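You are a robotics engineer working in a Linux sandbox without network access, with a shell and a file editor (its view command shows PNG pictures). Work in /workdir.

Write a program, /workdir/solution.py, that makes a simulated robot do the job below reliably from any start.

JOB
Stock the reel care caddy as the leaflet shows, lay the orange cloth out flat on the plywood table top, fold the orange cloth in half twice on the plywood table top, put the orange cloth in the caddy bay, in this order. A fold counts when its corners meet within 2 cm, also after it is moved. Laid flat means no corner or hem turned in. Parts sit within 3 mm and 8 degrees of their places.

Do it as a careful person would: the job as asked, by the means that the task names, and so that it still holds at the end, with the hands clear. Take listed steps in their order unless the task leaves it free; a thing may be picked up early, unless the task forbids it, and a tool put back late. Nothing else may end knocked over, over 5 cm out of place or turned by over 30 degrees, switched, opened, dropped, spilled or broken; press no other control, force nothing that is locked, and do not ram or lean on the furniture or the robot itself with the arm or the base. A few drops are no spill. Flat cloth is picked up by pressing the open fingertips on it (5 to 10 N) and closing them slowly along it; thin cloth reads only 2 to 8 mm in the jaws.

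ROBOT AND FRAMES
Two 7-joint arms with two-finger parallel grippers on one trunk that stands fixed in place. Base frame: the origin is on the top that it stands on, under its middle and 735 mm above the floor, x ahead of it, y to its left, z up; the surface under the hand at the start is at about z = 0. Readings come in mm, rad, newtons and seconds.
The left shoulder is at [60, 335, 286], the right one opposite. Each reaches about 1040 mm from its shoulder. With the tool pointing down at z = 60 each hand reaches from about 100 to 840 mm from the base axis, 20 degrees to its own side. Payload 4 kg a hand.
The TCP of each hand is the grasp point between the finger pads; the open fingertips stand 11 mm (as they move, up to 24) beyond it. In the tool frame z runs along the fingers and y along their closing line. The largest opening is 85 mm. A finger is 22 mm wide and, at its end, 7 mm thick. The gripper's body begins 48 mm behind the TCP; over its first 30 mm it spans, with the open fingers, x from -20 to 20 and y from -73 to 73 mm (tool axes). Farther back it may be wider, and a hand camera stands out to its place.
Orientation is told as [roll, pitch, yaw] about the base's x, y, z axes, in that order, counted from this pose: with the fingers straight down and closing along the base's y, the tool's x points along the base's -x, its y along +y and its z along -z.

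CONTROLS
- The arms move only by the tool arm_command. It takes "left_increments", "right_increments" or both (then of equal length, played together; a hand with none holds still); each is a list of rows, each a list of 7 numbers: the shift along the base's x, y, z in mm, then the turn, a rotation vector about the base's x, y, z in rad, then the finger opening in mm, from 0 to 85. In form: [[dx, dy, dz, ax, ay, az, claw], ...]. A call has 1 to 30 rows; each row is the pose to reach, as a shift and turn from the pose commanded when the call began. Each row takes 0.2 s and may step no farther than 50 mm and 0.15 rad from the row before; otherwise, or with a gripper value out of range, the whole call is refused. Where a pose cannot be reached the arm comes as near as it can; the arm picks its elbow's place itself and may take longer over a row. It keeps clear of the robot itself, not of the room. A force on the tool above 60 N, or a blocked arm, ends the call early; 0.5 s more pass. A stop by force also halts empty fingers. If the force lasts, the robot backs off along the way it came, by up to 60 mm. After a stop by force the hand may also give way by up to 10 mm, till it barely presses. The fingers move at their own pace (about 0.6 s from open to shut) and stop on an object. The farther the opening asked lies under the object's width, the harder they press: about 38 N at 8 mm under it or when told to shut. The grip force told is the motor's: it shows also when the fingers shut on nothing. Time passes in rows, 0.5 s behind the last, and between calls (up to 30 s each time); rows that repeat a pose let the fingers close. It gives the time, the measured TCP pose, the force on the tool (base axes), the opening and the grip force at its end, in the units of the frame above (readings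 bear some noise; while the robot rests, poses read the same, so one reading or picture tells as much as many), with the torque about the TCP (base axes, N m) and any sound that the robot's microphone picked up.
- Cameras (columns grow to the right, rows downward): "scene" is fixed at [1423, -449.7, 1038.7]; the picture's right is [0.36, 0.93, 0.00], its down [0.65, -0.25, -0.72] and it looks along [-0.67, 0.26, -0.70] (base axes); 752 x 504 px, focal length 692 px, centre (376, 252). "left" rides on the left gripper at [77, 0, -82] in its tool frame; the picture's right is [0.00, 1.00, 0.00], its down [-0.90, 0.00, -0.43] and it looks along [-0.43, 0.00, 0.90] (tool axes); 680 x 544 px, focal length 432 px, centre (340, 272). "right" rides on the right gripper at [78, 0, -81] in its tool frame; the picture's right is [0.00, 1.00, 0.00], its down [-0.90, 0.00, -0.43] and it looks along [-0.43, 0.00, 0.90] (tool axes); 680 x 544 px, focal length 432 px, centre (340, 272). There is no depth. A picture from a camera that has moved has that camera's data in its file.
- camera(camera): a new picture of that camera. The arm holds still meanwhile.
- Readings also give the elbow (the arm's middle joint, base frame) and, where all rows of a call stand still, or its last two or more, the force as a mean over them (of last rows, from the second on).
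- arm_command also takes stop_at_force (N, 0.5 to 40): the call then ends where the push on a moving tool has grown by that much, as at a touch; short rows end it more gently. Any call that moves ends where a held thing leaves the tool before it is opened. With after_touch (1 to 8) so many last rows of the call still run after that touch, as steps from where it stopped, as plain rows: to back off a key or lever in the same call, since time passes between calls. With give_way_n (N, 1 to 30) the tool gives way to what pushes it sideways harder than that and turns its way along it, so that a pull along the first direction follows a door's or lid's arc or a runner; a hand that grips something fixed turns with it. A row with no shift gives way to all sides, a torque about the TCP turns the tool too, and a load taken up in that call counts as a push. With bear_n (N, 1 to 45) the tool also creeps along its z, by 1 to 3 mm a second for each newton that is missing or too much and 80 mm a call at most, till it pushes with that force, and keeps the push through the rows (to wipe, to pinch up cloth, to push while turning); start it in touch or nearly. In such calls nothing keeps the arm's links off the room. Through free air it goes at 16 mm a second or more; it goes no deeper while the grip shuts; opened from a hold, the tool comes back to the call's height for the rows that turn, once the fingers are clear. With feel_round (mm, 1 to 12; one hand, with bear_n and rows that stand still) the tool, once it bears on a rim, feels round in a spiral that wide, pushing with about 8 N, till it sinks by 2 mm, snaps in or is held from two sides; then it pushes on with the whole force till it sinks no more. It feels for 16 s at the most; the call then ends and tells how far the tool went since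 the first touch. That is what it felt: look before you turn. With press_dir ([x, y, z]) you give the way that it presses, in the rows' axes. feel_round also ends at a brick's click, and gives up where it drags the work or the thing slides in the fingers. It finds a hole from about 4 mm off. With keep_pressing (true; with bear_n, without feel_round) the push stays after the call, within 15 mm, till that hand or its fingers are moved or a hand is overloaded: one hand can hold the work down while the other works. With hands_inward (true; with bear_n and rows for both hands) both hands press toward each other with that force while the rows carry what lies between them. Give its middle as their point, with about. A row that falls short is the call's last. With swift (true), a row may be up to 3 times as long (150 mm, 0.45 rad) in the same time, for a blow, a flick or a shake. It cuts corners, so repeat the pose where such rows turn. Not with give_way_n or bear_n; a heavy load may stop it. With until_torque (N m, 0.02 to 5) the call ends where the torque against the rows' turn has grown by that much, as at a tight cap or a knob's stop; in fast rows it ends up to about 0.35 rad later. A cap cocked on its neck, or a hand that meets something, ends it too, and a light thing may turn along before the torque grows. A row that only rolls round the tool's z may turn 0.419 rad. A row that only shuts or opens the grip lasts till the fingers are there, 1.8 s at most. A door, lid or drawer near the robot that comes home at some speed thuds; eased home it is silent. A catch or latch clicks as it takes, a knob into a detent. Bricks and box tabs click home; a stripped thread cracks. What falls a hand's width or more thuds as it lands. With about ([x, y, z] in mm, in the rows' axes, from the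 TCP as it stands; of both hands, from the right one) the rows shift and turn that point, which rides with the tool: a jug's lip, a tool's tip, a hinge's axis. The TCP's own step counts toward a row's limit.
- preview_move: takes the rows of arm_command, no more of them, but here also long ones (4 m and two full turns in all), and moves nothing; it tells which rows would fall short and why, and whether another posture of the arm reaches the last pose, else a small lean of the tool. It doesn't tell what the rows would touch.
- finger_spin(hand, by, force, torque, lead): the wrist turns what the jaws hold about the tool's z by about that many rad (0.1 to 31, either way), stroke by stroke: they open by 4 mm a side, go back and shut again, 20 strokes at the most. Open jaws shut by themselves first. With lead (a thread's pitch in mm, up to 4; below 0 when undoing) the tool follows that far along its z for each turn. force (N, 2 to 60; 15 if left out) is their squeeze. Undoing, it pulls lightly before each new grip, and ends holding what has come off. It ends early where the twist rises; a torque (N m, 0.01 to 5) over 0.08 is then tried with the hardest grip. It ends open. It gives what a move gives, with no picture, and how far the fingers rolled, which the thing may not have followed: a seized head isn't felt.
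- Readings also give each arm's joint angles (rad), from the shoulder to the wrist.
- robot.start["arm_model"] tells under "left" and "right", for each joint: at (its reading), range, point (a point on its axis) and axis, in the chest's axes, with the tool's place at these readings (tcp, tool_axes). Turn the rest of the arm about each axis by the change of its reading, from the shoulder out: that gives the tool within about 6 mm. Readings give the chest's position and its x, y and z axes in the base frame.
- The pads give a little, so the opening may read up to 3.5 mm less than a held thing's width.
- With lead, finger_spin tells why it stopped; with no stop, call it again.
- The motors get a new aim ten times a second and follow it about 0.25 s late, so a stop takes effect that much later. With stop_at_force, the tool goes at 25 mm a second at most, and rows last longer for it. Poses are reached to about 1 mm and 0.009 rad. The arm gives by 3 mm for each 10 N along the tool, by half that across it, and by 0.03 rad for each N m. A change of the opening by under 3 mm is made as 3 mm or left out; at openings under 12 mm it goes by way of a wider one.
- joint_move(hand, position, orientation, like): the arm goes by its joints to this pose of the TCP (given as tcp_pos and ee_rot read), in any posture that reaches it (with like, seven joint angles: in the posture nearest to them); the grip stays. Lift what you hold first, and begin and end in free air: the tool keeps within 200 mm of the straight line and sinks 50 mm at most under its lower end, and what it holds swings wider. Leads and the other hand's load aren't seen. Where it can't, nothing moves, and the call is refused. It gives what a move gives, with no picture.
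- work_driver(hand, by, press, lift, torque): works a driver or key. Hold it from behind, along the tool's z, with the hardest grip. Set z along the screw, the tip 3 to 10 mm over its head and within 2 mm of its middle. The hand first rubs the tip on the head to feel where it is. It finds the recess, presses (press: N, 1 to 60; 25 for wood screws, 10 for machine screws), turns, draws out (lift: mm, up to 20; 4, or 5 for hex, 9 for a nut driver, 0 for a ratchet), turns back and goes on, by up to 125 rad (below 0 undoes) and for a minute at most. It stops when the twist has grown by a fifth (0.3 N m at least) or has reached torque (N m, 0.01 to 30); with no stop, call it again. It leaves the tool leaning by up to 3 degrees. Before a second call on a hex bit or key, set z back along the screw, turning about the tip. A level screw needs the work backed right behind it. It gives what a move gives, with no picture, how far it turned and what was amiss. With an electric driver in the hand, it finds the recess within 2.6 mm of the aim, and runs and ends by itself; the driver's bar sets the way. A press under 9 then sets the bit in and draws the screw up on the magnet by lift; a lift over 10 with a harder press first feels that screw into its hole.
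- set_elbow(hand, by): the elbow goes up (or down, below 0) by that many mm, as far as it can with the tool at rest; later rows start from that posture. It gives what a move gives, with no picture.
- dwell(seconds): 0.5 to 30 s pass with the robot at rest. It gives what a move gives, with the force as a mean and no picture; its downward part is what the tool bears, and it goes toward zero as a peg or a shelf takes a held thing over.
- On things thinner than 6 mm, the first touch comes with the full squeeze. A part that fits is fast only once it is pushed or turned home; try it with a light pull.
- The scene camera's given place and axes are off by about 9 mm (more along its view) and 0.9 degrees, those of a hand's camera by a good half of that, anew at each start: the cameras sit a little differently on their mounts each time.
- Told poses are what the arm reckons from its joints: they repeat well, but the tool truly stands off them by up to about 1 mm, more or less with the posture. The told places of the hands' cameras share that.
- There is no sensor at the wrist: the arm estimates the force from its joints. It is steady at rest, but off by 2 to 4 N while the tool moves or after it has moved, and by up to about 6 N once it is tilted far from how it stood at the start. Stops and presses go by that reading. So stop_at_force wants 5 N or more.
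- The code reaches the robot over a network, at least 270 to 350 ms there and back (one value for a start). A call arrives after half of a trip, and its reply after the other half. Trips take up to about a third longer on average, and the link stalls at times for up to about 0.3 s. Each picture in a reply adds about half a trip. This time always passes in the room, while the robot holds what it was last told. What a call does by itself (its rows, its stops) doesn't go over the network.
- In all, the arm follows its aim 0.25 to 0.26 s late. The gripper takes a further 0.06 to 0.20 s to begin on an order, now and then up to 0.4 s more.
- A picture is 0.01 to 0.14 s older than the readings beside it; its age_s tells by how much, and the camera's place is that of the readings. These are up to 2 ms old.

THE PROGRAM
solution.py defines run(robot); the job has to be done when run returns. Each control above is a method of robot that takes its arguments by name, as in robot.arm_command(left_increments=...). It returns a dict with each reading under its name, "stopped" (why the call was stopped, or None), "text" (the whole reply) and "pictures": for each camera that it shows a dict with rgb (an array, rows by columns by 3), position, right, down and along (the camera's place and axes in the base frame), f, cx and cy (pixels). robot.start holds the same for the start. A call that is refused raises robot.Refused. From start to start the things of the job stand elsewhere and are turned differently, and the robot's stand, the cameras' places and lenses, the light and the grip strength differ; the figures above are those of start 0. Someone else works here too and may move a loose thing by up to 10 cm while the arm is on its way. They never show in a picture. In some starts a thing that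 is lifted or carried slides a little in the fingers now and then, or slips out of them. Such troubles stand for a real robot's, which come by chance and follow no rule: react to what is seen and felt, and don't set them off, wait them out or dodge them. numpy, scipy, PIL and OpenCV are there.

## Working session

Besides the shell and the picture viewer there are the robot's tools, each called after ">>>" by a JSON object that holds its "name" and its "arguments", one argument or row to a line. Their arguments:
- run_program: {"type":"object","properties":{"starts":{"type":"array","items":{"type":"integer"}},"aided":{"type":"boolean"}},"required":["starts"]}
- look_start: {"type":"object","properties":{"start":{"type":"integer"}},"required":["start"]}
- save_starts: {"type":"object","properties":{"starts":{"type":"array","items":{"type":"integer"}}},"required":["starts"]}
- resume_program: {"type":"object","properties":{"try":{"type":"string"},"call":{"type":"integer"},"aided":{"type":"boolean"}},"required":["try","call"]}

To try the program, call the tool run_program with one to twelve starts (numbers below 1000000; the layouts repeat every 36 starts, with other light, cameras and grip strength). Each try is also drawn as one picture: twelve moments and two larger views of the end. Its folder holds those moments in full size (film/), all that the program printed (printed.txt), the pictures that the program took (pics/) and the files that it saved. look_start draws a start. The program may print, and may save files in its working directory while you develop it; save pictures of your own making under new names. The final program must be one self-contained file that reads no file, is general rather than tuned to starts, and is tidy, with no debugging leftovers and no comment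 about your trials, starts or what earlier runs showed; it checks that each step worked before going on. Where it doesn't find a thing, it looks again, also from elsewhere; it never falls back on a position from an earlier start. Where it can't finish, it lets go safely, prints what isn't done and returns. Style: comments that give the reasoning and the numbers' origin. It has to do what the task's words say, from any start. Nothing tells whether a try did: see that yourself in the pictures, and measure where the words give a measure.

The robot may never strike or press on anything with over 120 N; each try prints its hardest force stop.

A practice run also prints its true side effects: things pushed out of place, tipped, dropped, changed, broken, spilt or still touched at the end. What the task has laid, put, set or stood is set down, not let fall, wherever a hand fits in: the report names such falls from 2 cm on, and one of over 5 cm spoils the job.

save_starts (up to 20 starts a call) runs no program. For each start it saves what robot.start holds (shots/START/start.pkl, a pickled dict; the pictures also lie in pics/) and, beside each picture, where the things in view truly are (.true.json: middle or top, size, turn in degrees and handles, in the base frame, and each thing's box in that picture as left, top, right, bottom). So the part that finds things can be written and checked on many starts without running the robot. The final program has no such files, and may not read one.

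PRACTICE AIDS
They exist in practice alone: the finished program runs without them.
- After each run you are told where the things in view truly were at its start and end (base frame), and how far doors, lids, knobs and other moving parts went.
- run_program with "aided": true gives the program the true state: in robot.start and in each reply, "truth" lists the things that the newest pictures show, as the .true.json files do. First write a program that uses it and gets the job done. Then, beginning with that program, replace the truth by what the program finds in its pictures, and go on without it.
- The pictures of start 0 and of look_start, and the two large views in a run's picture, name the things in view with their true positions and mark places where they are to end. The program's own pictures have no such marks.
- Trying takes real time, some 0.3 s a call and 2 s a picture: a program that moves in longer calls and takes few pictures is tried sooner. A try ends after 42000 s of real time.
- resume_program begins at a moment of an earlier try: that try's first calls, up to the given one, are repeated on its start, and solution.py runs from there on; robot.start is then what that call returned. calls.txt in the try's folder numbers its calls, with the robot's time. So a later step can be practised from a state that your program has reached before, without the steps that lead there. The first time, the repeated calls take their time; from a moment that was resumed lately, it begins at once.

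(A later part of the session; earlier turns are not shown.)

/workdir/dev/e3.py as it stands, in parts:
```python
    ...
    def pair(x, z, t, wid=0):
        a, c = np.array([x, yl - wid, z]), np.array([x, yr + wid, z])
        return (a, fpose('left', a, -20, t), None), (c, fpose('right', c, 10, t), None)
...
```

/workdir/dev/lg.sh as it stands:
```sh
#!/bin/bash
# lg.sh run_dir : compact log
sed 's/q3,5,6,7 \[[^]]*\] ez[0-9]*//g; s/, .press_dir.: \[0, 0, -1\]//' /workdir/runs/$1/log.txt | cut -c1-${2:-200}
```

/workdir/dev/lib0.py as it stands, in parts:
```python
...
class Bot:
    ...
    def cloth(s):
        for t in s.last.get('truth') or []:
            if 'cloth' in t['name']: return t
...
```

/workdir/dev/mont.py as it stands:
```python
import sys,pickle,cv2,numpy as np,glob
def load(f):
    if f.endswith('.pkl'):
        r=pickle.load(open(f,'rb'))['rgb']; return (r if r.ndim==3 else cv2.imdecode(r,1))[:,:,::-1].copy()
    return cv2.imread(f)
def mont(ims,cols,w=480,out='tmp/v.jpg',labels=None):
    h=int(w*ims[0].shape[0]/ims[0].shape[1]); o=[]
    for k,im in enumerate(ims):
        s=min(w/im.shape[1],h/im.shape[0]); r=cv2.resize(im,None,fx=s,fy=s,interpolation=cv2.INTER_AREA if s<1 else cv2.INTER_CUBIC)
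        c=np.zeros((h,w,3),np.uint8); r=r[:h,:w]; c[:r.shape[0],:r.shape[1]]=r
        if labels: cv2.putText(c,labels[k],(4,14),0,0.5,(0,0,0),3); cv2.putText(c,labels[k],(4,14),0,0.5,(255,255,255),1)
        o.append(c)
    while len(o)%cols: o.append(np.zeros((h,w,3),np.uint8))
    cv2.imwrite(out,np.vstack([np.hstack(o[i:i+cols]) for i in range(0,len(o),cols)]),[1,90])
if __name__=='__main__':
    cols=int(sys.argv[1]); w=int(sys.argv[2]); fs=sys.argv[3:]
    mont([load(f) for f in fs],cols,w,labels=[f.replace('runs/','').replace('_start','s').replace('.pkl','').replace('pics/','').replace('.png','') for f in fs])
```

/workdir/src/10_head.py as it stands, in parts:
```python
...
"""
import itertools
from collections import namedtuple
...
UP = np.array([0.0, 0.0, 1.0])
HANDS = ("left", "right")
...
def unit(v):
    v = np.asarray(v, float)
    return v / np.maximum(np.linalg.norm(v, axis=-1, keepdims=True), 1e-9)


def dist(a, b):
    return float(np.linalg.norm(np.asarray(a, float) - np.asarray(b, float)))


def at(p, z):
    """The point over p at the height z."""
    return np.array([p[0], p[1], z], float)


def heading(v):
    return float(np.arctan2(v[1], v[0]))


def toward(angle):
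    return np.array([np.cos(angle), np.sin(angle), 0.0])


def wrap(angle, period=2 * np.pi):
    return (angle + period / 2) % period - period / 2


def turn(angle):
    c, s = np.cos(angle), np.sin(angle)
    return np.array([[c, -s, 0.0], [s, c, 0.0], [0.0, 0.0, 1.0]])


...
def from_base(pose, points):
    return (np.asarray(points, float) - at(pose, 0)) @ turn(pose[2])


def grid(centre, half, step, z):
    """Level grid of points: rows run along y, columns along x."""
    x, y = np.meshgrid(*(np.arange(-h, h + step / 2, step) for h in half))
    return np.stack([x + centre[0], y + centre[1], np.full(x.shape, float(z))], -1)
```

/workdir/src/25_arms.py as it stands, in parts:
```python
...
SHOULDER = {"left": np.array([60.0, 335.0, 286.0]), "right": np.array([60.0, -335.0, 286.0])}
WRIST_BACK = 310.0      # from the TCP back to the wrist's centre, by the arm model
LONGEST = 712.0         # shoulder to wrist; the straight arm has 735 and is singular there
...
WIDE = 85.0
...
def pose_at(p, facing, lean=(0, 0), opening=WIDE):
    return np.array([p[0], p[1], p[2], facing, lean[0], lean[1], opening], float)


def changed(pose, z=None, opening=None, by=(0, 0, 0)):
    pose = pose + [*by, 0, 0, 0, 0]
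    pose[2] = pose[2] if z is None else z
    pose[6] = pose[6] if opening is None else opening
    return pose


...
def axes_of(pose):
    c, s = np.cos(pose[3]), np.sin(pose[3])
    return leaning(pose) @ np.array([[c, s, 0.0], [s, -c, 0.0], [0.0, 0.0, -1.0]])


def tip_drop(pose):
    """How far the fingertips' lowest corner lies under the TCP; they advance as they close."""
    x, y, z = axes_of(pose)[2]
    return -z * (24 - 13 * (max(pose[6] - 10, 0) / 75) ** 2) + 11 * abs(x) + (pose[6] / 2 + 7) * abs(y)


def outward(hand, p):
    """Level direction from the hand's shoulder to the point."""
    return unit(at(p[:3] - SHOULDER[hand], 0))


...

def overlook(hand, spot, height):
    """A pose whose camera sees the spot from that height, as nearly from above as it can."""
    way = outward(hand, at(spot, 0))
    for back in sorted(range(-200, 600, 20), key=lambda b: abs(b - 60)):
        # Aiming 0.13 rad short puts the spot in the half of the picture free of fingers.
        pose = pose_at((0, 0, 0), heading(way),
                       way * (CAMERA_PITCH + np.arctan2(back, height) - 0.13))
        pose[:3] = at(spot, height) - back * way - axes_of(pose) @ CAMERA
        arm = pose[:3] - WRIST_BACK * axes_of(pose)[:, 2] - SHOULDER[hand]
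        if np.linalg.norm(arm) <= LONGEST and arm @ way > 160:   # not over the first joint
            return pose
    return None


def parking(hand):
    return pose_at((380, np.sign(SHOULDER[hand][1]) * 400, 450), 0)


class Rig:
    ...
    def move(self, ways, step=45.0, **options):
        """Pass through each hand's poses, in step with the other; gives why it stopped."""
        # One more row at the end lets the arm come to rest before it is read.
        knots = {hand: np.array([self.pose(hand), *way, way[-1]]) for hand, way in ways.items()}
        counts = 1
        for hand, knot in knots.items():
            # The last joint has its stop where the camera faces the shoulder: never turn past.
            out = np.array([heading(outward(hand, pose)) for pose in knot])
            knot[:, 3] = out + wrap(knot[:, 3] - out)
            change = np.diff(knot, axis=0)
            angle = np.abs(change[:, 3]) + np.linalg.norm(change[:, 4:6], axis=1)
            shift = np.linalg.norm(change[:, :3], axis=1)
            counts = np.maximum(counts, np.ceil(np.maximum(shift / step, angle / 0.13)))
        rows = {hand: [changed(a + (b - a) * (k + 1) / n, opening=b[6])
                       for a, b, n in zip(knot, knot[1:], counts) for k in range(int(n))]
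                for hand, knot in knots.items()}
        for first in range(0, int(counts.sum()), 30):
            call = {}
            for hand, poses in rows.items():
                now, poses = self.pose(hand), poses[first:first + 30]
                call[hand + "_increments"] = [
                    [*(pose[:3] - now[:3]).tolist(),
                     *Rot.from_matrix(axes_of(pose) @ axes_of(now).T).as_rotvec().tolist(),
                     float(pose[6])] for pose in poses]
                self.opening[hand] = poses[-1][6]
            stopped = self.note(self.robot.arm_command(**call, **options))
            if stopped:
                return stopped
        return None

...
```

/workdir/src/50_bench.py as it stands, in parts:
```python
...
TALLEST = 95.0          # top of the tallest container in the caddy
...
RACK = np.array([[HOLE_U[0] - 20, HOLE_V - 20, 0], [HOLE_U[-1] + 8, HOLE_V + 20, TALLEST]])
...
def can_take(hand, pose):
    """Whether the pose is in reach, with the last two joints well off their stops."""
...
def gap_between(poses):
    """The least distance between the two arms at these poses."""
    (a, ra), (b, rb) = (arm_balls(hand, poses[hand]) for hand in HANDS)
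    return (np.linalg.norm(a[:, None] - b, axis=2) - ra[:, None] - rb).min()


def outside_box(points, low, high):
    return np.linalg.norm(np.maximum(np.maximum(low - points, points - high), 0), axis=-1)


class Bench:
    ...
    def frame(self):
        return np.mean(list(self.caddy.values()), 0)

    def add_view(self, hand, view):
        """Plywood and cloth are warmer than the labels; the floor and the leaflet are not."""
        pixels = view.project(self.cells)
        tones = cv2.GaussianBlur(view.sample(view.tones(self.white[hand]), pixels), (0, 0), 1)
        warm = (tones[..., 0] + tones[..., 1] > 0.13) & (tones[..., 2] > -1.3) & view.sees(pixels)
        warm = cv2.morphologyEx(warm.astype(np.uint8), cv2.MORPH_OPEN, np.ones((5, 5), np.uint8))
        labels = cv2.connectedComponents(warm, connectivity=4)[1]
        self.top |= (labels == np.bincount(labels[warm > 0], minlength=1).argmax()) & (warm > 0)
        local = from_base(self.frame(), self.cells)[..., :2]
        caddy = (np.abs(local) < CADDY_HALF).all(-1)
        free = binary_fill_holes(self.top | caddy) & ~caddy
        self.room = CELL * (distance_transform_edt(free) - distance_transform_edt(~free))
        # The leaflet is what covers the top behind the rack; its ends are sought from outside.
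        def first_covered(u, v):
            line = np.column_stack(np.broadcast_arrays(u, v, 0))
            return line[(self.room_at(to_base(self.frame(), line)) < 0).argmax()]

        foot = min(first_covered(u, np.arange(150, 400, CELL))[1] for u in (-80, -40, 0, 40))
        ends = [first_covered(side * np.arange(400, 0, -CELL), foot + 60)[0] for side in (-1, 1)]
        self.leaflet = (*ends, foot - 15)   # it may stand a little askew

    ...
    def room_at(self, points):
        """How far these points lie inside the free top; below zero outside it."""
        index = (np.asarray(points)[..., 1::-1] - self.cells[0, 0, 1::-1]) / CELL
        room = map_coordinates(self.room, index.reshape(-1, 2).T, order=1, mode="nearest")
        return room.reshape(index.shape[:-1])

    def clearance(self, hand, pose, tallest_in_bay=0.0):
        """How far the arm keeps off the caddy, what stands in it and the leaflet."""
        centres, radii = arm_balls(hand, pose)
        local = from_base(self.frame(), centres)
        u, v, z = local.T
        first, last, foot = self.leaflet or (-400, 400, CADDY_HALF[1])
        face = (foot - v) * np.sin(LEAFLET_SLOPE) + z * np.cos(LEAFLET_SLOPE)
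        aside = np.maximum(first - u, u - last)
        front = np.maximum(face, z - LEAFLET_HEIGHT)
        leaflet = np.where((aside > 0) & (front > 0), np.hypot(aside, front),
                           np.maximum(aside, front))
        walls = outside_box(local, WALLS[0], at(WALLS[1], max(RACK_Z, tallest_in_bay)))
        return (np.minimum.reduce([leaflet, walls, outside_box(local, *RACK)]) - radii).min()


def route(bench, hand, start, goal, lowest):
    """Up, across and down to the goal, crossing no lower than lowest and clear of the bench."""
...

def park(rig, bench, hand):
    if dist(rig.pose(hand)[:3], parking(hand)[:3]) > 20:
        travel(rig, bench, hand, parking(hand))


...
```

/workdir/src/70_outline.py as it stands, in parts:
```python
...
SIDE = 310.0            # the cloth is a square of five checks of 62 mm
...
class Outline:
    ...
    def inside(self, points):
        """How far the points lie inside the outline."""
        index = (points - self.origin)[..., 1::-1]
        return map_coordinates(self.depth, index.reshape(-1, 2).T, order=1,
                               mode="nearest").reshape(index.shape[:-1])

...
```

View /workdir/tmp/v.jpg

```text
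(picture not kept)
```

```bash
cd /workdir; grep -h "^stretch" runs/010_start{0,2,3,24}/log.txt | tr '\n' ';' | cut -c1-900; echo; dev/lg.sh 010_start24 170 | sed -n '/TRUTH look1/,/TRUTH look2/p' | cut -c1-175; sed -n '280,346p' src/60_stock.py; cat dev/load.py; grep -n "^[A-Z_, ]* = " src/30_caddy.py
```

```text
stretch 184 4.4;stretch 191 6.3;stretch 266 3.0;stretch 201 2.6;stretch 204 2.3;stretch 205 3.4;stretch 258 1.9;stretch 262 1.8;stretch 268 2.9;stretch 270 4.9;stretch 290 2.2;stretch 291 3.9;stretch 293 2.1;stretch 293 2.7;stretch 294 4.1;stretch 218 1.2;stretch 224 1.7;stretch 227 2.8;stretch 228 5.3;stretch 294 2.2;stretch 296 2.6;stretch 296 3.0;stretch 266 2.3;stretch 267 3.8;stretch 263 3.7;stretch 201 0.4;stretch 211 0.3;stretch 214 1.9;stretch 215 3.5;stretch 266 4.0;

TRUTH look1 open 0.51 top 44.0 [[552, -176, 27], [693, -203, 3], [762, 85, 1], [576, 91, 1]] sides [269. 146. 296. 186.] diag 336 316
SEEN area 0.53 [([693, -202], 0.71, 0), ([762, 82], 0.88, 2), ([565, 97], 0.44, 12), ([538, -114], 0.3, 63), ([535, -176], 0.23, 16), ([625, -197], 0.14, 68)] quad [278.9
plans [(np.float64(2.35), [array([ 669., -190.,    0.]), array([747.,  58.,   1.])], Lane(middle=array([860.,  10.,   0.]), heading=np.float64(1.6166497756880134), trail=
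  #39 106s/1008r   | r [ 379.9 -400.   450.3] F[ 3 -1 -1] w85.1 g0 
  #40 110s/1019r   | l [750.8  58.7  95.3] F[ 0 -1  1] w36.4 g0 
  #41 114s/1028r   | r [ 668.7 -190.9   94.5] F[ 3 -1  0] w35.6 g0 
  #42 116s/1032r   | r [ 669.5 -191.    46.8] F[ 1 -1 -1] w35.6 g0 
  #43 118s/1040r  {'stop_at_force': 8} | r [ 668.8 -189.9   27. ] F[3 0 1] w35.6 g0 
  #44 121s/1066r  {'bear_n': 7} | r [ 670.6 -189.    25.8] F[ 3 -1  6] w2.5 g22 
  #45 122s/1078r   | r [ 669.8 -189.9   29.1] F[ 2  0 -2] w2.5 g22 
  #46 124s/1093r   | l [750.3  57.9  47.8] F[-2  0  1] w36.4 g0 
  #47 125s/1108r  {'stop_at_force': 8} | l [751.1  57.2  28.7] F[-1  0  2] w36.4 g0 
  #48 130s/1147r  {'bear_n': 7} | l [752.1  55.6  26.9] F[-2 -2  8] w2.5 g31 
  #49 131s/1157r   | l [750.8  56.1  28.9] F[-1 -4  0] w2.5 g30 
  #50 134s/1187r   | l [748.9  59.  225.5] F[-2 -2  0] w2.5 g31  | r [ 668.8 -189.5  223.7] F[ 3  2 -1] w2.5 g22 
  #51 137s/1208r   | l [723.5 102.  375. ] F[-2 -4 -1] w2.5 g30  | r [ 685.  -160.2  373.5] F[3 2 0] w2.5 g22 
  #52 138s/1222r  {'stop_at_force': 6} | l [722.9 103.5 375.1] F[-2 -5  0] w2.5 g31  | r [ 683.7 -163.2  374.6] F[3 3 1] w2.5 g22  STOP: stopped in row 1 (left hand): the
stretch 266 4.0
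  #53 140s/1233r   | l [723.5 100.4 375.2] F[0 0 0] w2.5 g30  | r [ 686.4 -159.2  372.2] F[2 0 1] w2.5 g23 
SPY before lay scene
  #54 picture scene
  #55 144s/1266r   | l [519.5 121.  343.9] F[1 0 1] w2.5 g31  | r [ 531.1 -132.3  344.9] F[ 4 -2  2] w2.5 g22 
  #56 146s/1281r dwell {'seconds': 1.0}
  #57 153s/1338r   | l [839.7 139.7  35.9] F[-3  0  0] w2.5 g31  | r [ 842.7 -120.2   32.6] F[ 3 -1  3] w2.5 g23 
  #58 154s/1348r   | l [852.8 141.1  30.7] F[-2  0  0] w2.5 g31  | r [ 856.8 -119.5   27.9] F[2 1 2] w2.5 g22 
SPY after lay scene
  #59 picture scene
SPY after lay left
  #60 picture left
SPY after lay right
  #61 picture right
  #62 159s/1387r  {'bear_n': 5} | l [849.1 160.1  28.3] F[-2 -2  2] w48.7 g0  | r [ 860.8 -118.8   28.2] F[2 0 4] w49.3 g0 
  #63 160s/1395r   | l [849.  160.   28.3] F[-2 -1  2] w48.7 g0  | r [ 860.9 -118.8   28.3] F[2 0 4] w49.3 g0 
  #64 162s/1402r   | l [848.8 159.9 136.7] F[-1  0  0] w48.4 g0  | r [ 859.8 -118.   136.9] F[2 0 1] w48.4 g0 
  #65 167s/1411r   | r [ 380.7 -400.2  449.8] F[ 2  0 -1] w85.1 g0 
  #66 171s/1418r   | l [633.5  47.4 414.1] F[-2  0 -1] w85.1 g0 
  #67 picture left
TRUTH look2 open 0.97 top 10.0 [[606, -179, 1], [904, -118, 1], [859, 187, 1], [557, 129, 1]] sides [312. 304. 308. 308.] diag 445 426
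        held = self.insert(hand, part, held)
        if held is None:
            rig.go(hand, changed(rig.pose(hand), opening=WIDE, by=15 * toward(bench.caddy[hand][2])))
            view, maps = self.look(hand)
            if bench.check_caddy(hand, view) and in_its_hole(view, maps, part, bench.caddy[hand]):
                self.seated.add(part.hole)
        elif self.holds(hand, part):
            self.stand_at(hand, part, held, self.seen[part.hole].foot, facing)   # to start afresh
        else:
            self.let_go(hand, part)

    def stand_up(self, hand, part):
        """Pick up a fallen container, turn it upright and stand it on the free table top."""
        rig, bench, sighting, looks = self.rig, self.bench, self.seen[part.hole], []
        middle = sighting.foot + sighting.axis * height_of(part) / 2
        for turned in (-1.2, 1.2):
            beyond = 10 * toward(heading(outward(hand, middle)) + turned)
            travel(rig, bench, hand, above(hand, at(middle + beyond, 150), turned))
            looks.append(self.look(hand))
        sighting = fit_freely(looks, part, sighting)
        grip = self.best_grip(hand, part, sighting).pose
        if sighting.score < 0.28 or grip is None:
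            self.refuted.append((part.hole, self.seen[part.hole].foot))
            return
        travel(rig, bench, hand, reaching(hand, changed(grip, z=TALLEST + 50)))
        if not rig.feel_down(hand, grip, 7):
            rig.go(hand, changed(rig.pose(hand), by=3 * UP))
        if not self.close_on(hand, part):
            self.let_go(hand, part)
            return
        self.refuted, grip, options = [], rig.pose(hand), []
        held = in_tool(grip, sighting)
        for foot, facing in itertools.product(places(bench.frame(), bench.frame(), 280, 40),
                                              np.radians(np.arange(0, 360, 30))):
            if (bench.room_at(foot) > 60 and 350 < dist(foot[:2], SHOULDER[hand][:2]) < 660
                    and abs(from_base(bench.frame(), foot)[0]) < 220):   # short of the cloth
                pose = upright(held, foot, facing, grip[6])
                if all(can_take(hand, changed(pose, by=UP * up)) for up in (0, 140)):
                    room = min(bench.clearance(hand, pose, TALLEST),
                               self.gap(part, *arm_balls(hand, pose)), 30)
                    options.append((room - 0.02 * dist(foot, middle)
                                    - 3 * abs(wrap(facing - grip[3])), foot, facing))
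        if options:
            self.stand_at(hand, part, held, *max(options, key=lambda option: option[0])[1:])
        else:
            self.let_go(hand, part)

    def stock(self):
        """Go on till all containers stand in their holes."""
        for _ in range(4 * len(PARTS)):
            if self.missing():
                self.search()
            jobs = [(self.hand_for(sighting.foot, hole_of(PARTS[hole], self.bench.frame())),
                     PARTS[hole], sighting) for hole, sighting in sorted(self.seen.items())]
            # In the leaflet's order, except that one which is hemmed in waits for the others.
            rooms = [min(self.best_grip(*job).room, 0) for job in jobs]
            if not jobs or max(rooms) < -15:
                break
            hand, part, sighting = jobs[np.argmax(rooms)]
            park(self.rig, self.bench, other(hand))
            (self.seat if sighting.axis[2] == 1 else self.stand_up)(hand, part)
            del self.seen[part.hole]
        left = [part.name for part in PARTS if part.hole not in self.seated]
        if left:
            raise Trouble("not in the caddy's holes: " + ", ".join(left))


import glob,pickle,time,os,sys
for f in sorted(glob.glob('/workdir/src/[1-8]*.py')): exec(compile(open(f).read(),f,'exec'))
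np.set_printoptions(precision=2,suppress=True,linewidth=190)
def pic_of(path):
    p=pickle.load(open(path,'rb'))
    if p['rgb'].ndim<3: p['rgb']=cv2.imdecode(p['rgb'],1)
    return p
def state_of(d):
    s=pickle.load(open(d+'/state.pkl','rb')); b=Bench(); vars(b).update(s['bench']); return s['mount'],b
def view_of(d,n):
    m,b=state_of(d); p=pic_of(f'{d}/c{n:03d}.pkl'); return View(p,m.get(p['cam'],np.zeros(6))),p,b
sys.path.insert(0,'/workdir/dev')
from mont import mont
4:CADDY_HALF = np.array([139.0, 135.0])
5:BAY_MIDDLE, BAY_HALF, BAY_Z = np.array([0.0, -26.0]), np.array([131.0, 101.0]), 8.0
6:RACK_V, RACK_HALF_WIDTH, RACK_Z = 105.0, 30.0, 28.0
7:HOLE_U = np.array([-107.0, -59.0, -15.5, 24.0, 59.5, 91.0, 119.0])
8:HOLE_D = np.array([39.0, 34.0, 30.0, 26.0, 22.0, 18.0, 15.0])
9:HOLE_V, HOLE_Z = 108.0, 8.0
10:LABEL_V, LABEL_HALF = 82.0, np.array([12.75, 4.8])
27:RACK_POINTS, RACK_NORMALS = rack_edges()
```

```bash
cd /workdir; mkdir -p tmp/old; cp src/*.py tmp/old/
python3 - <<'EOF'
import re
p='/workdir/src/25_arms.py'; s=open(p).read()
s=s.replace('''def overlook(hand, spot, height):''','''def unwound(hand, poses):
    """The poses with their facings counted from the far side: the last joint has its stop where
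    the camera faces the shoulder, so the hand must never turn past there."""
    poses = np.array(poses)
    out = np.array([heading(outward(hand, pose)) for pose in poses])
    poses[:, 3] = out + wrap(poses[:, 3] - out)
    return poses


def overlook(hand, spot, height):''')
s=s.replace('''        knots = {hand: np.array([self.pose(hand), *way, way[-1]]) for hand, way in ways.items()}
        counts = 1
        for hand, knot in knots.items():
            # The last joint has its stop where the camera faces the shoulder: never turn past.
            out = np.array([heading(outward(hand, pose)) for pose in knot])
            knot[:, 3] = out + wrap(knot[:, 3] - out)
            change''','''        knots = {hand: unwound(hand, [self.pose(hand), *way, way[-1]]) for hand, way in ways.items()}
        counts = 1
        for knot in knots.values():
            change''')
open(p,'w').write(s)
p='/workdir/src/50_bench.py'; s=open(p).read()
s=s.replace('''        free = binary_fill_holes(self.top | caddy) & ~caddy
''','''        free = binary_fill_holes(self.top | caddy) & ~caddy
''')
s=s.replace('''    def clearance(self, hand, pose''','''    def cloth_room(self, points):
        """The same for the cloth, which also keeps off the robot's feet."""
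        feet = [np.linalg.norm((points - foot)[..., :2], axis=-1) for foot in SHOULDER.values()]
        return np.minimum.reduce([self.room_at(points), points[..., 0] - 120, *np.subtract(feet, 130)])

    def over_tall_things(self, points):
        """Whether cloth that hangs at these points would brush the rack or the leaflet."""
        local = from_base(self.frame(), points) * [1, 1, 0]
        first, last, foot = self.leaflet
        return min(outside_box(local, *box).min()
                   for box in (RACK, ([first, foot, 0], [last, foot + 250, 0]))) < 10

    def clearance(self, hand, pose''')
s=s.replace('''def park(rig, bench, hand):''','''def travel_both(rig, bench, goals):
    """Bring both hands to their goals: at once, in turn, or with one parked meanwhile."""
    def ways(plan):
        now = {hand: rig.pose(hand) for hand in HANDS}
        for stage in plan:
            yield {hand: unwound(hand, [now[hand], *(route(bench, hand, now[hand], stage[hand], 130)
                                                     if hand in stage else [now[hand]] * 3)])
                   for hand in HANDS}
            now.update(stage)

    def gap(plan):
        return min(gap_between({hand: way[k] + t * (way[k + 1] - way[k]) for hand, way in stage.items()})
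                   for stage in ways(plan) for k in range(3) for t in (0.2, 0.4, 0.6, 0.8))

    in_turn = [[{hand: goals[hand]} for hand in order] for order in (HANDS, HANDS[::-1])]
    plans = [[goals], *in_turn, *([{hand: parking(hand) for hand in plan[1]}, *plan] for plan in in_turn)]
    for stage in list(ways(next((plan for plan in plans if gap(plan) > 5), max(plans[1:], key=gap)))):
        rig.move({hand: way[1:] for hand, way in stage.items() if np.ptp(way, axis=0).any()})
    return all(dist(rig.pose(hand)[:3], goals[hand][:3]) < 10 for hand in HANDS)


def park(rig, bench, hand):''')
open(p,'w').write(s)
EOF
cat > src/75_plan.py <<'EOF'
# ------------------------------------------------------------- planning with the cloth

# One way to hang the cloth and lay it down: the opening of the pinches and the span between
# them, what hangs under the fingertips, the size in which it comes to lie, and how far it is
# dragged to pull it straight. A pinch takes half its opening up into the jaws. Two layers only
# buckle together over the widest opening; with less, the lower one slips.
Drape = namedtuple("Drape", "opening span hang length width drag")
SPREAD = Drape(40.0, 200.0, 295.0, SIDE, SIDE, 60.0)
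FIRST_FOLD = Drape(40.0, 266.0, 138.0, SIDE / 2, SIDE, 80.0)
SECOND_FOLD = Drape(WIDE, 108.0, 120.0, SIDE / 2, SIDE / 2, 80.0)
CARRY = Drape(WIDE, 0.0, 100.0, SIDE / 2, SIDE / 2, 70.0)

# Where the held line comes to rest: its middle, its heading, and the way the cloth trails.
Lane = namedtuple("Lane", "middle heading trail")
Spot = namedtuple("Spot", "cost point closing")


def fingertip(pose):
    """The spot that the shut fingers pinch: of leaning ones it is toward their lower edge."""
    x, _, z = axes_of(pose).T
    return pose[:3] + 24 * z - 8 * np.clip(x[2] / 0.15, -1, 1) * x


def tips_at(point, facing, lean, opening=0.0):
    pose = pose_at(point, facing, lean, opening)
    return changed(pose, by=point - fingertip(pose))


def touching(point, facing, lean, opening):
    """The pose whose fingertips just touch one layer of cloth there."""
    pose = tips_at(at(point, 0), facing, lean, opening)
    return changed(pose, z=1 + tip_drop(pose))


def workable(bench, poses, margin=8):
    return (all(can_take(hand, pose) and bench.clearance(hand, pose) > margin
                for hand, pose in poses.items()) and (len(poses) < 2 or gap_between(poses) > 6))


def cheapest(options, count=None):
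    return sorted(options, key=lambda option: option[0])[:count]


def pinch_poses(bench, hand, spots, opening):
    """(cost, pose) of pinches there. Both fingertips must touch, so they lean only sideways."""
    options = []
    for (cost, point, closing), side in itertools.product(spots, (-1, 1)):
        facing = closing + side * np.pi / 2
        twist = abs(wrap(facing - heading(outward(hand, point))))
        if twist < 2 and dist(point[:2], SHOULDER[hand][:2]) < 940:
            for lean in np.radians(np.arange(-42, 43, 7)):
                pose = touching(point, facing, toward(facing) * lean, opening)
                if workable(bench, {hand: pose}, 4):
                    options.append((cost + 3 * lean ** 2 + 0.03 * twist ** 2, pose))
    return cheapest(options)


def pinch_pairs(bench, ends, opening):
    """(cost, poses by hand), cheapest first, for a hand at one of the spots of each end."""
    pairs = []
    for order in (ends, ends[::-1]):
        left, right = (pinch_poses(bench, *job, opening)[:16] for job in zip(HANDS, order))
        pairs += [(a[0] + b[0], dict(zip(HANDS, (a[1], b[1])))) for a in left for b in right]
    return (pair for pair in cheapest(pairs) if gap_between(pair[1]) > 12)


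def corner_spots(outline, corner, partner, offset):
    """Pinches that far from the tip along its hem, with both fingertips on the cloth."""
    hem = max((turn(side * np.pi / 4) @ corner.inward for side in (-1, 1)),
              key=lambda hem: hem @ (partner - corner.point))
    wanted = corner.point + hem * offset
    points, spots = grid(wanted, (45, 45), 3, 0).reshape(-1, 3), []
    for turned in np.radians(np.arange(-90, 90, 22.5)):
        closing = heading(hem) + turned
        pads = np.array([toward(closing) * s * (SPREAD.opening / 2 + 5)
                         + toward(closing + np.pi / 2) * t for s in (-1, 0, 1) for t in (-10, 10)])
        good = points[(outline.inside(points[:, None] + pads) > 2).all(1)]
        if len(good):
            away = np.linalg.norm(good - wanted, axis=1)
            # A ridge along the hem would leave the hem creased under; one across it doesn't.
            spots.append(Spot(away.min() / 30 + 0.9 * abs(turned), good[away.argmin()], closing))
    return spots


def fold_pinches(bench, quad, drape, count=1):
    """Pinch pairs at both ends of a line that halves the longer sides, closing across it."""
    pairs = []
    for k in (0, 1):
        a, b, c, d = np.roll(quad, k, 0)
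        if dist(a, b) > 0.75 * dist(b, c):
            ends = (a + b) / 2, (c + d) / 2
            inset = unit(ends[1] - ends[0]) * (drape.width - drape.span) / 2
            spots = [[Spot(0, point, heading(inset) + np.pi / 2)]
                     for point in (ends[0] + inset, ends[1] - inset)]
            pairs += itertools.islice(pinch_pairs(bench, spots, drape.opening), count)
    return cheapest(pairs)


def carry_pinches(bench, quad, trail):
    """(cost, poses) to take the folded cloth by its last fold, one finger behind it on the table."""
    a, b = sorted(quad, key=lambda corner: corner @ trail)[:2]
    across = np.cross(unit(b - a), UP)
    across *= np.sign(across @ trail)
    spot = Spot(0, (a + b) / 2 + across * (CARRY.opening / 2 - 8), heading(across))
    return cheapest((cost, {hand: pose}) for hand in HANDS
                    for cost, pose in pinch_poses(bench, hand, [spot], CARRY.opening))


def laid_quad(lane, drape):
    return np.array([lane.middle + toward(lane.heading) * a * drape.width / 2
                     + lane.trail * (drape.hang - b * drape.length)
                     for a, b in ((-1, 1), (1, 1), (1, 0), (-1, 0))])


def laying(lane, drape):
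    """Where the pinches' middle passes: down a slope, so the hem trails from its first touch."""
    hang, drag = drape.hang, drape.drag
    return [lane.middle + lane.trail * back + UP * up for back, up in
            ((hang + drag + 20, hang + 28), (hang + drag / 2 - 10, hang - 22), (drag / 2 + 25, 40),
             (15, 18), (0, 14))]


class Hold:
    """The hands on the cloth as one rigid frame: it turns as a whole, so nothing is twisted."""

    def __init__(self, poses):
        self.hands = list(poses)
        tips = np.array([fingertip(pose) for pose in poses.values()])
        self.middle, self.span = at(tips.mean(0), 0), dist(tips[0, :2], tips[-1, :2])
        self.heading = heading(tips[-1] - tips[0]) if self.span else poses[self.hands[0]][3]
        self.facings = [pose[3] - self.heading for pose in poses.values()]
        # Hands that are close together keep leaning apart; any other lean is only for reach.
        self.leans = [pose[4:6] @ toward(self.heading)[:2] * (0 < self.span < 170)
                      for pose in poses.values()]

    def poses(self, middle, angle):
        """The hands' poses with the pinches' middle there and their line at that heading."""
        poses = {}
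        for hand, side, facing, apart in zip(self.hands, (-0.5, 0.5), self.facings, self.leans):
            point = middle + toward(angle) * side * self.span
            for extra in np.arange(0, 1.4, 0.05):
                pose = tips_at(point, angle + facing,
                               toward(angle) * apart + outward(hand, point) * extra)
                if dist(pose[:3] - WRIST_BACK * axes_of(pose)[:, 2], SHOULDER[hand]) <= LONGEST:
                    break
            poses[hand] = pose
        return poses

    def way_to(self, bench, lane, drape):
        """The (middle, heading) places from the pinches up, over and down the lane; or None."""
        down = laying(lane, drape)
        # With one hand it may turn either way round; two hands never change sides.
        last = self.heading + wrap(lane.heading - self.heading)
        over = [(self.middle + at(down[0] - self.middle, 0) * t, self.heading + (last - self.heading) * t)
                for t in np.linspace(0, 1, 7)]

        def brushes(places):
            return bench.over_tall_things(np.array([p + toward(angle) * drape.width * t for p, angle in places
                                                    for t in np.linspace(-0.5, 0.5, 7)]))

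        z = down[0][2] + TALLEST * brushes(over[1:])
        way = ([(at(self.middle, up), self.heading) for up in (40, z / 2)]
               + [(at(p, z), angle) for p, angle in over] + [(p, last) for p in down])
        if brushes(way[-5:-3]) or not all(workable(bench, self.poses(*way[k])) for k in (-1, -5, -4, 5, 2)):
            return None
        return way


class Lanes:
    """The places where cloth can be laid in one way, best first. then(lane) is the cost of
    taking it up from there for the next step."""

    def __init__(self, bench, drape, then):
        self.bench, self.drape, self.then = bench, drape, functools.cache(lambda k: then(self.all[k][1]))
        middles = bench.cells[::4, ::4].reshape(-1, 3)
        middles, self.all = middles[bench.cloth_room(middles) > 25], []
        # From the left hand's pinch to the right hand's is the base's -y, give or take 105 degrees.
        for angle, side in itertools.product(np.radians(np.arange(-195, 16, 15)), (-1, 1)):
            trail = np.cross(UP, toward(angle)) * side
            quad = laid_quad(Lane(0, angle, trail), drape)
            border = np.concatenate([np.linspace(a, b, 6) for a, b in zip(quad, np.roll(quad, 1, 0))])
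            room = bench.cloth_room(middles[:, None] + border).min(1)
            cost = np.maximum(50 - room, 0) / 25 + 100 * (room < 15)
            for hand, end in zip(HANDS, (-0.5, 0.5)):
                # With the fingers plumb an arm reaches 720 mm; in the air it may lean for more.
                for back, easy in ((0, 700), (drape.hang + drape.drag, 820)):
                    point = middles + toward(angle) * end * drape.span + trail * back
                    reach = np.linalg.norm((point - SHOULDER[hand])[:, :2], axis=1)
                    cost += (np.maximum(np.maximum(reach - easy, 380 - reach), 0) / 130) ** 2
                cost += (np.linalg.norm((middles + quad.mean(0) - SHOULDER[hand])[:, :2], axis=1) / 800) ** 4
            self.all += [(cost[k], Lane(middles[k], angle, trail)) for k in np.argsort(cost)[:8] if cost[k] < 15]
        self.all = cheapest(self.all)

    def best(self, hold, extra=lambda lane: 0):
        """(cost, lane, way) of the best one that these hands can follow; extra is a further cost."""
        best = np.inf, None, None
        for cost, k in cheapest((cost + 0.25 * abs(wrap(lane.heading - hold.heading)) + extra(lane), k)
                                for k, (cost, lane) in enumerate(self.all)):
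            if cost > best[0] - 0.3:
                break
            way = hold.way_to(self.bench, self.all[k][1], self.drape)
            if way and cost + self.then(k) < best[0]:
                best = cost + self.then(k), self.all[k][1], way
        return best


def least_cost(options):
    return options[0][0] if options else 6.0


EOF
sed -i 's/^import itertools/import functools\nimport itertools/' src/10_head.py
cat > dev/t21.py <<'EOF'
exec(open('/workdir/dev/load.py').read())
import matplotlib; matplotlib.use('Agg')
EOF
python3 dev/t21.py 2>&1 | tail -1
```

```text
ModuleNotFoundError: No module named 'matplotlib'
```

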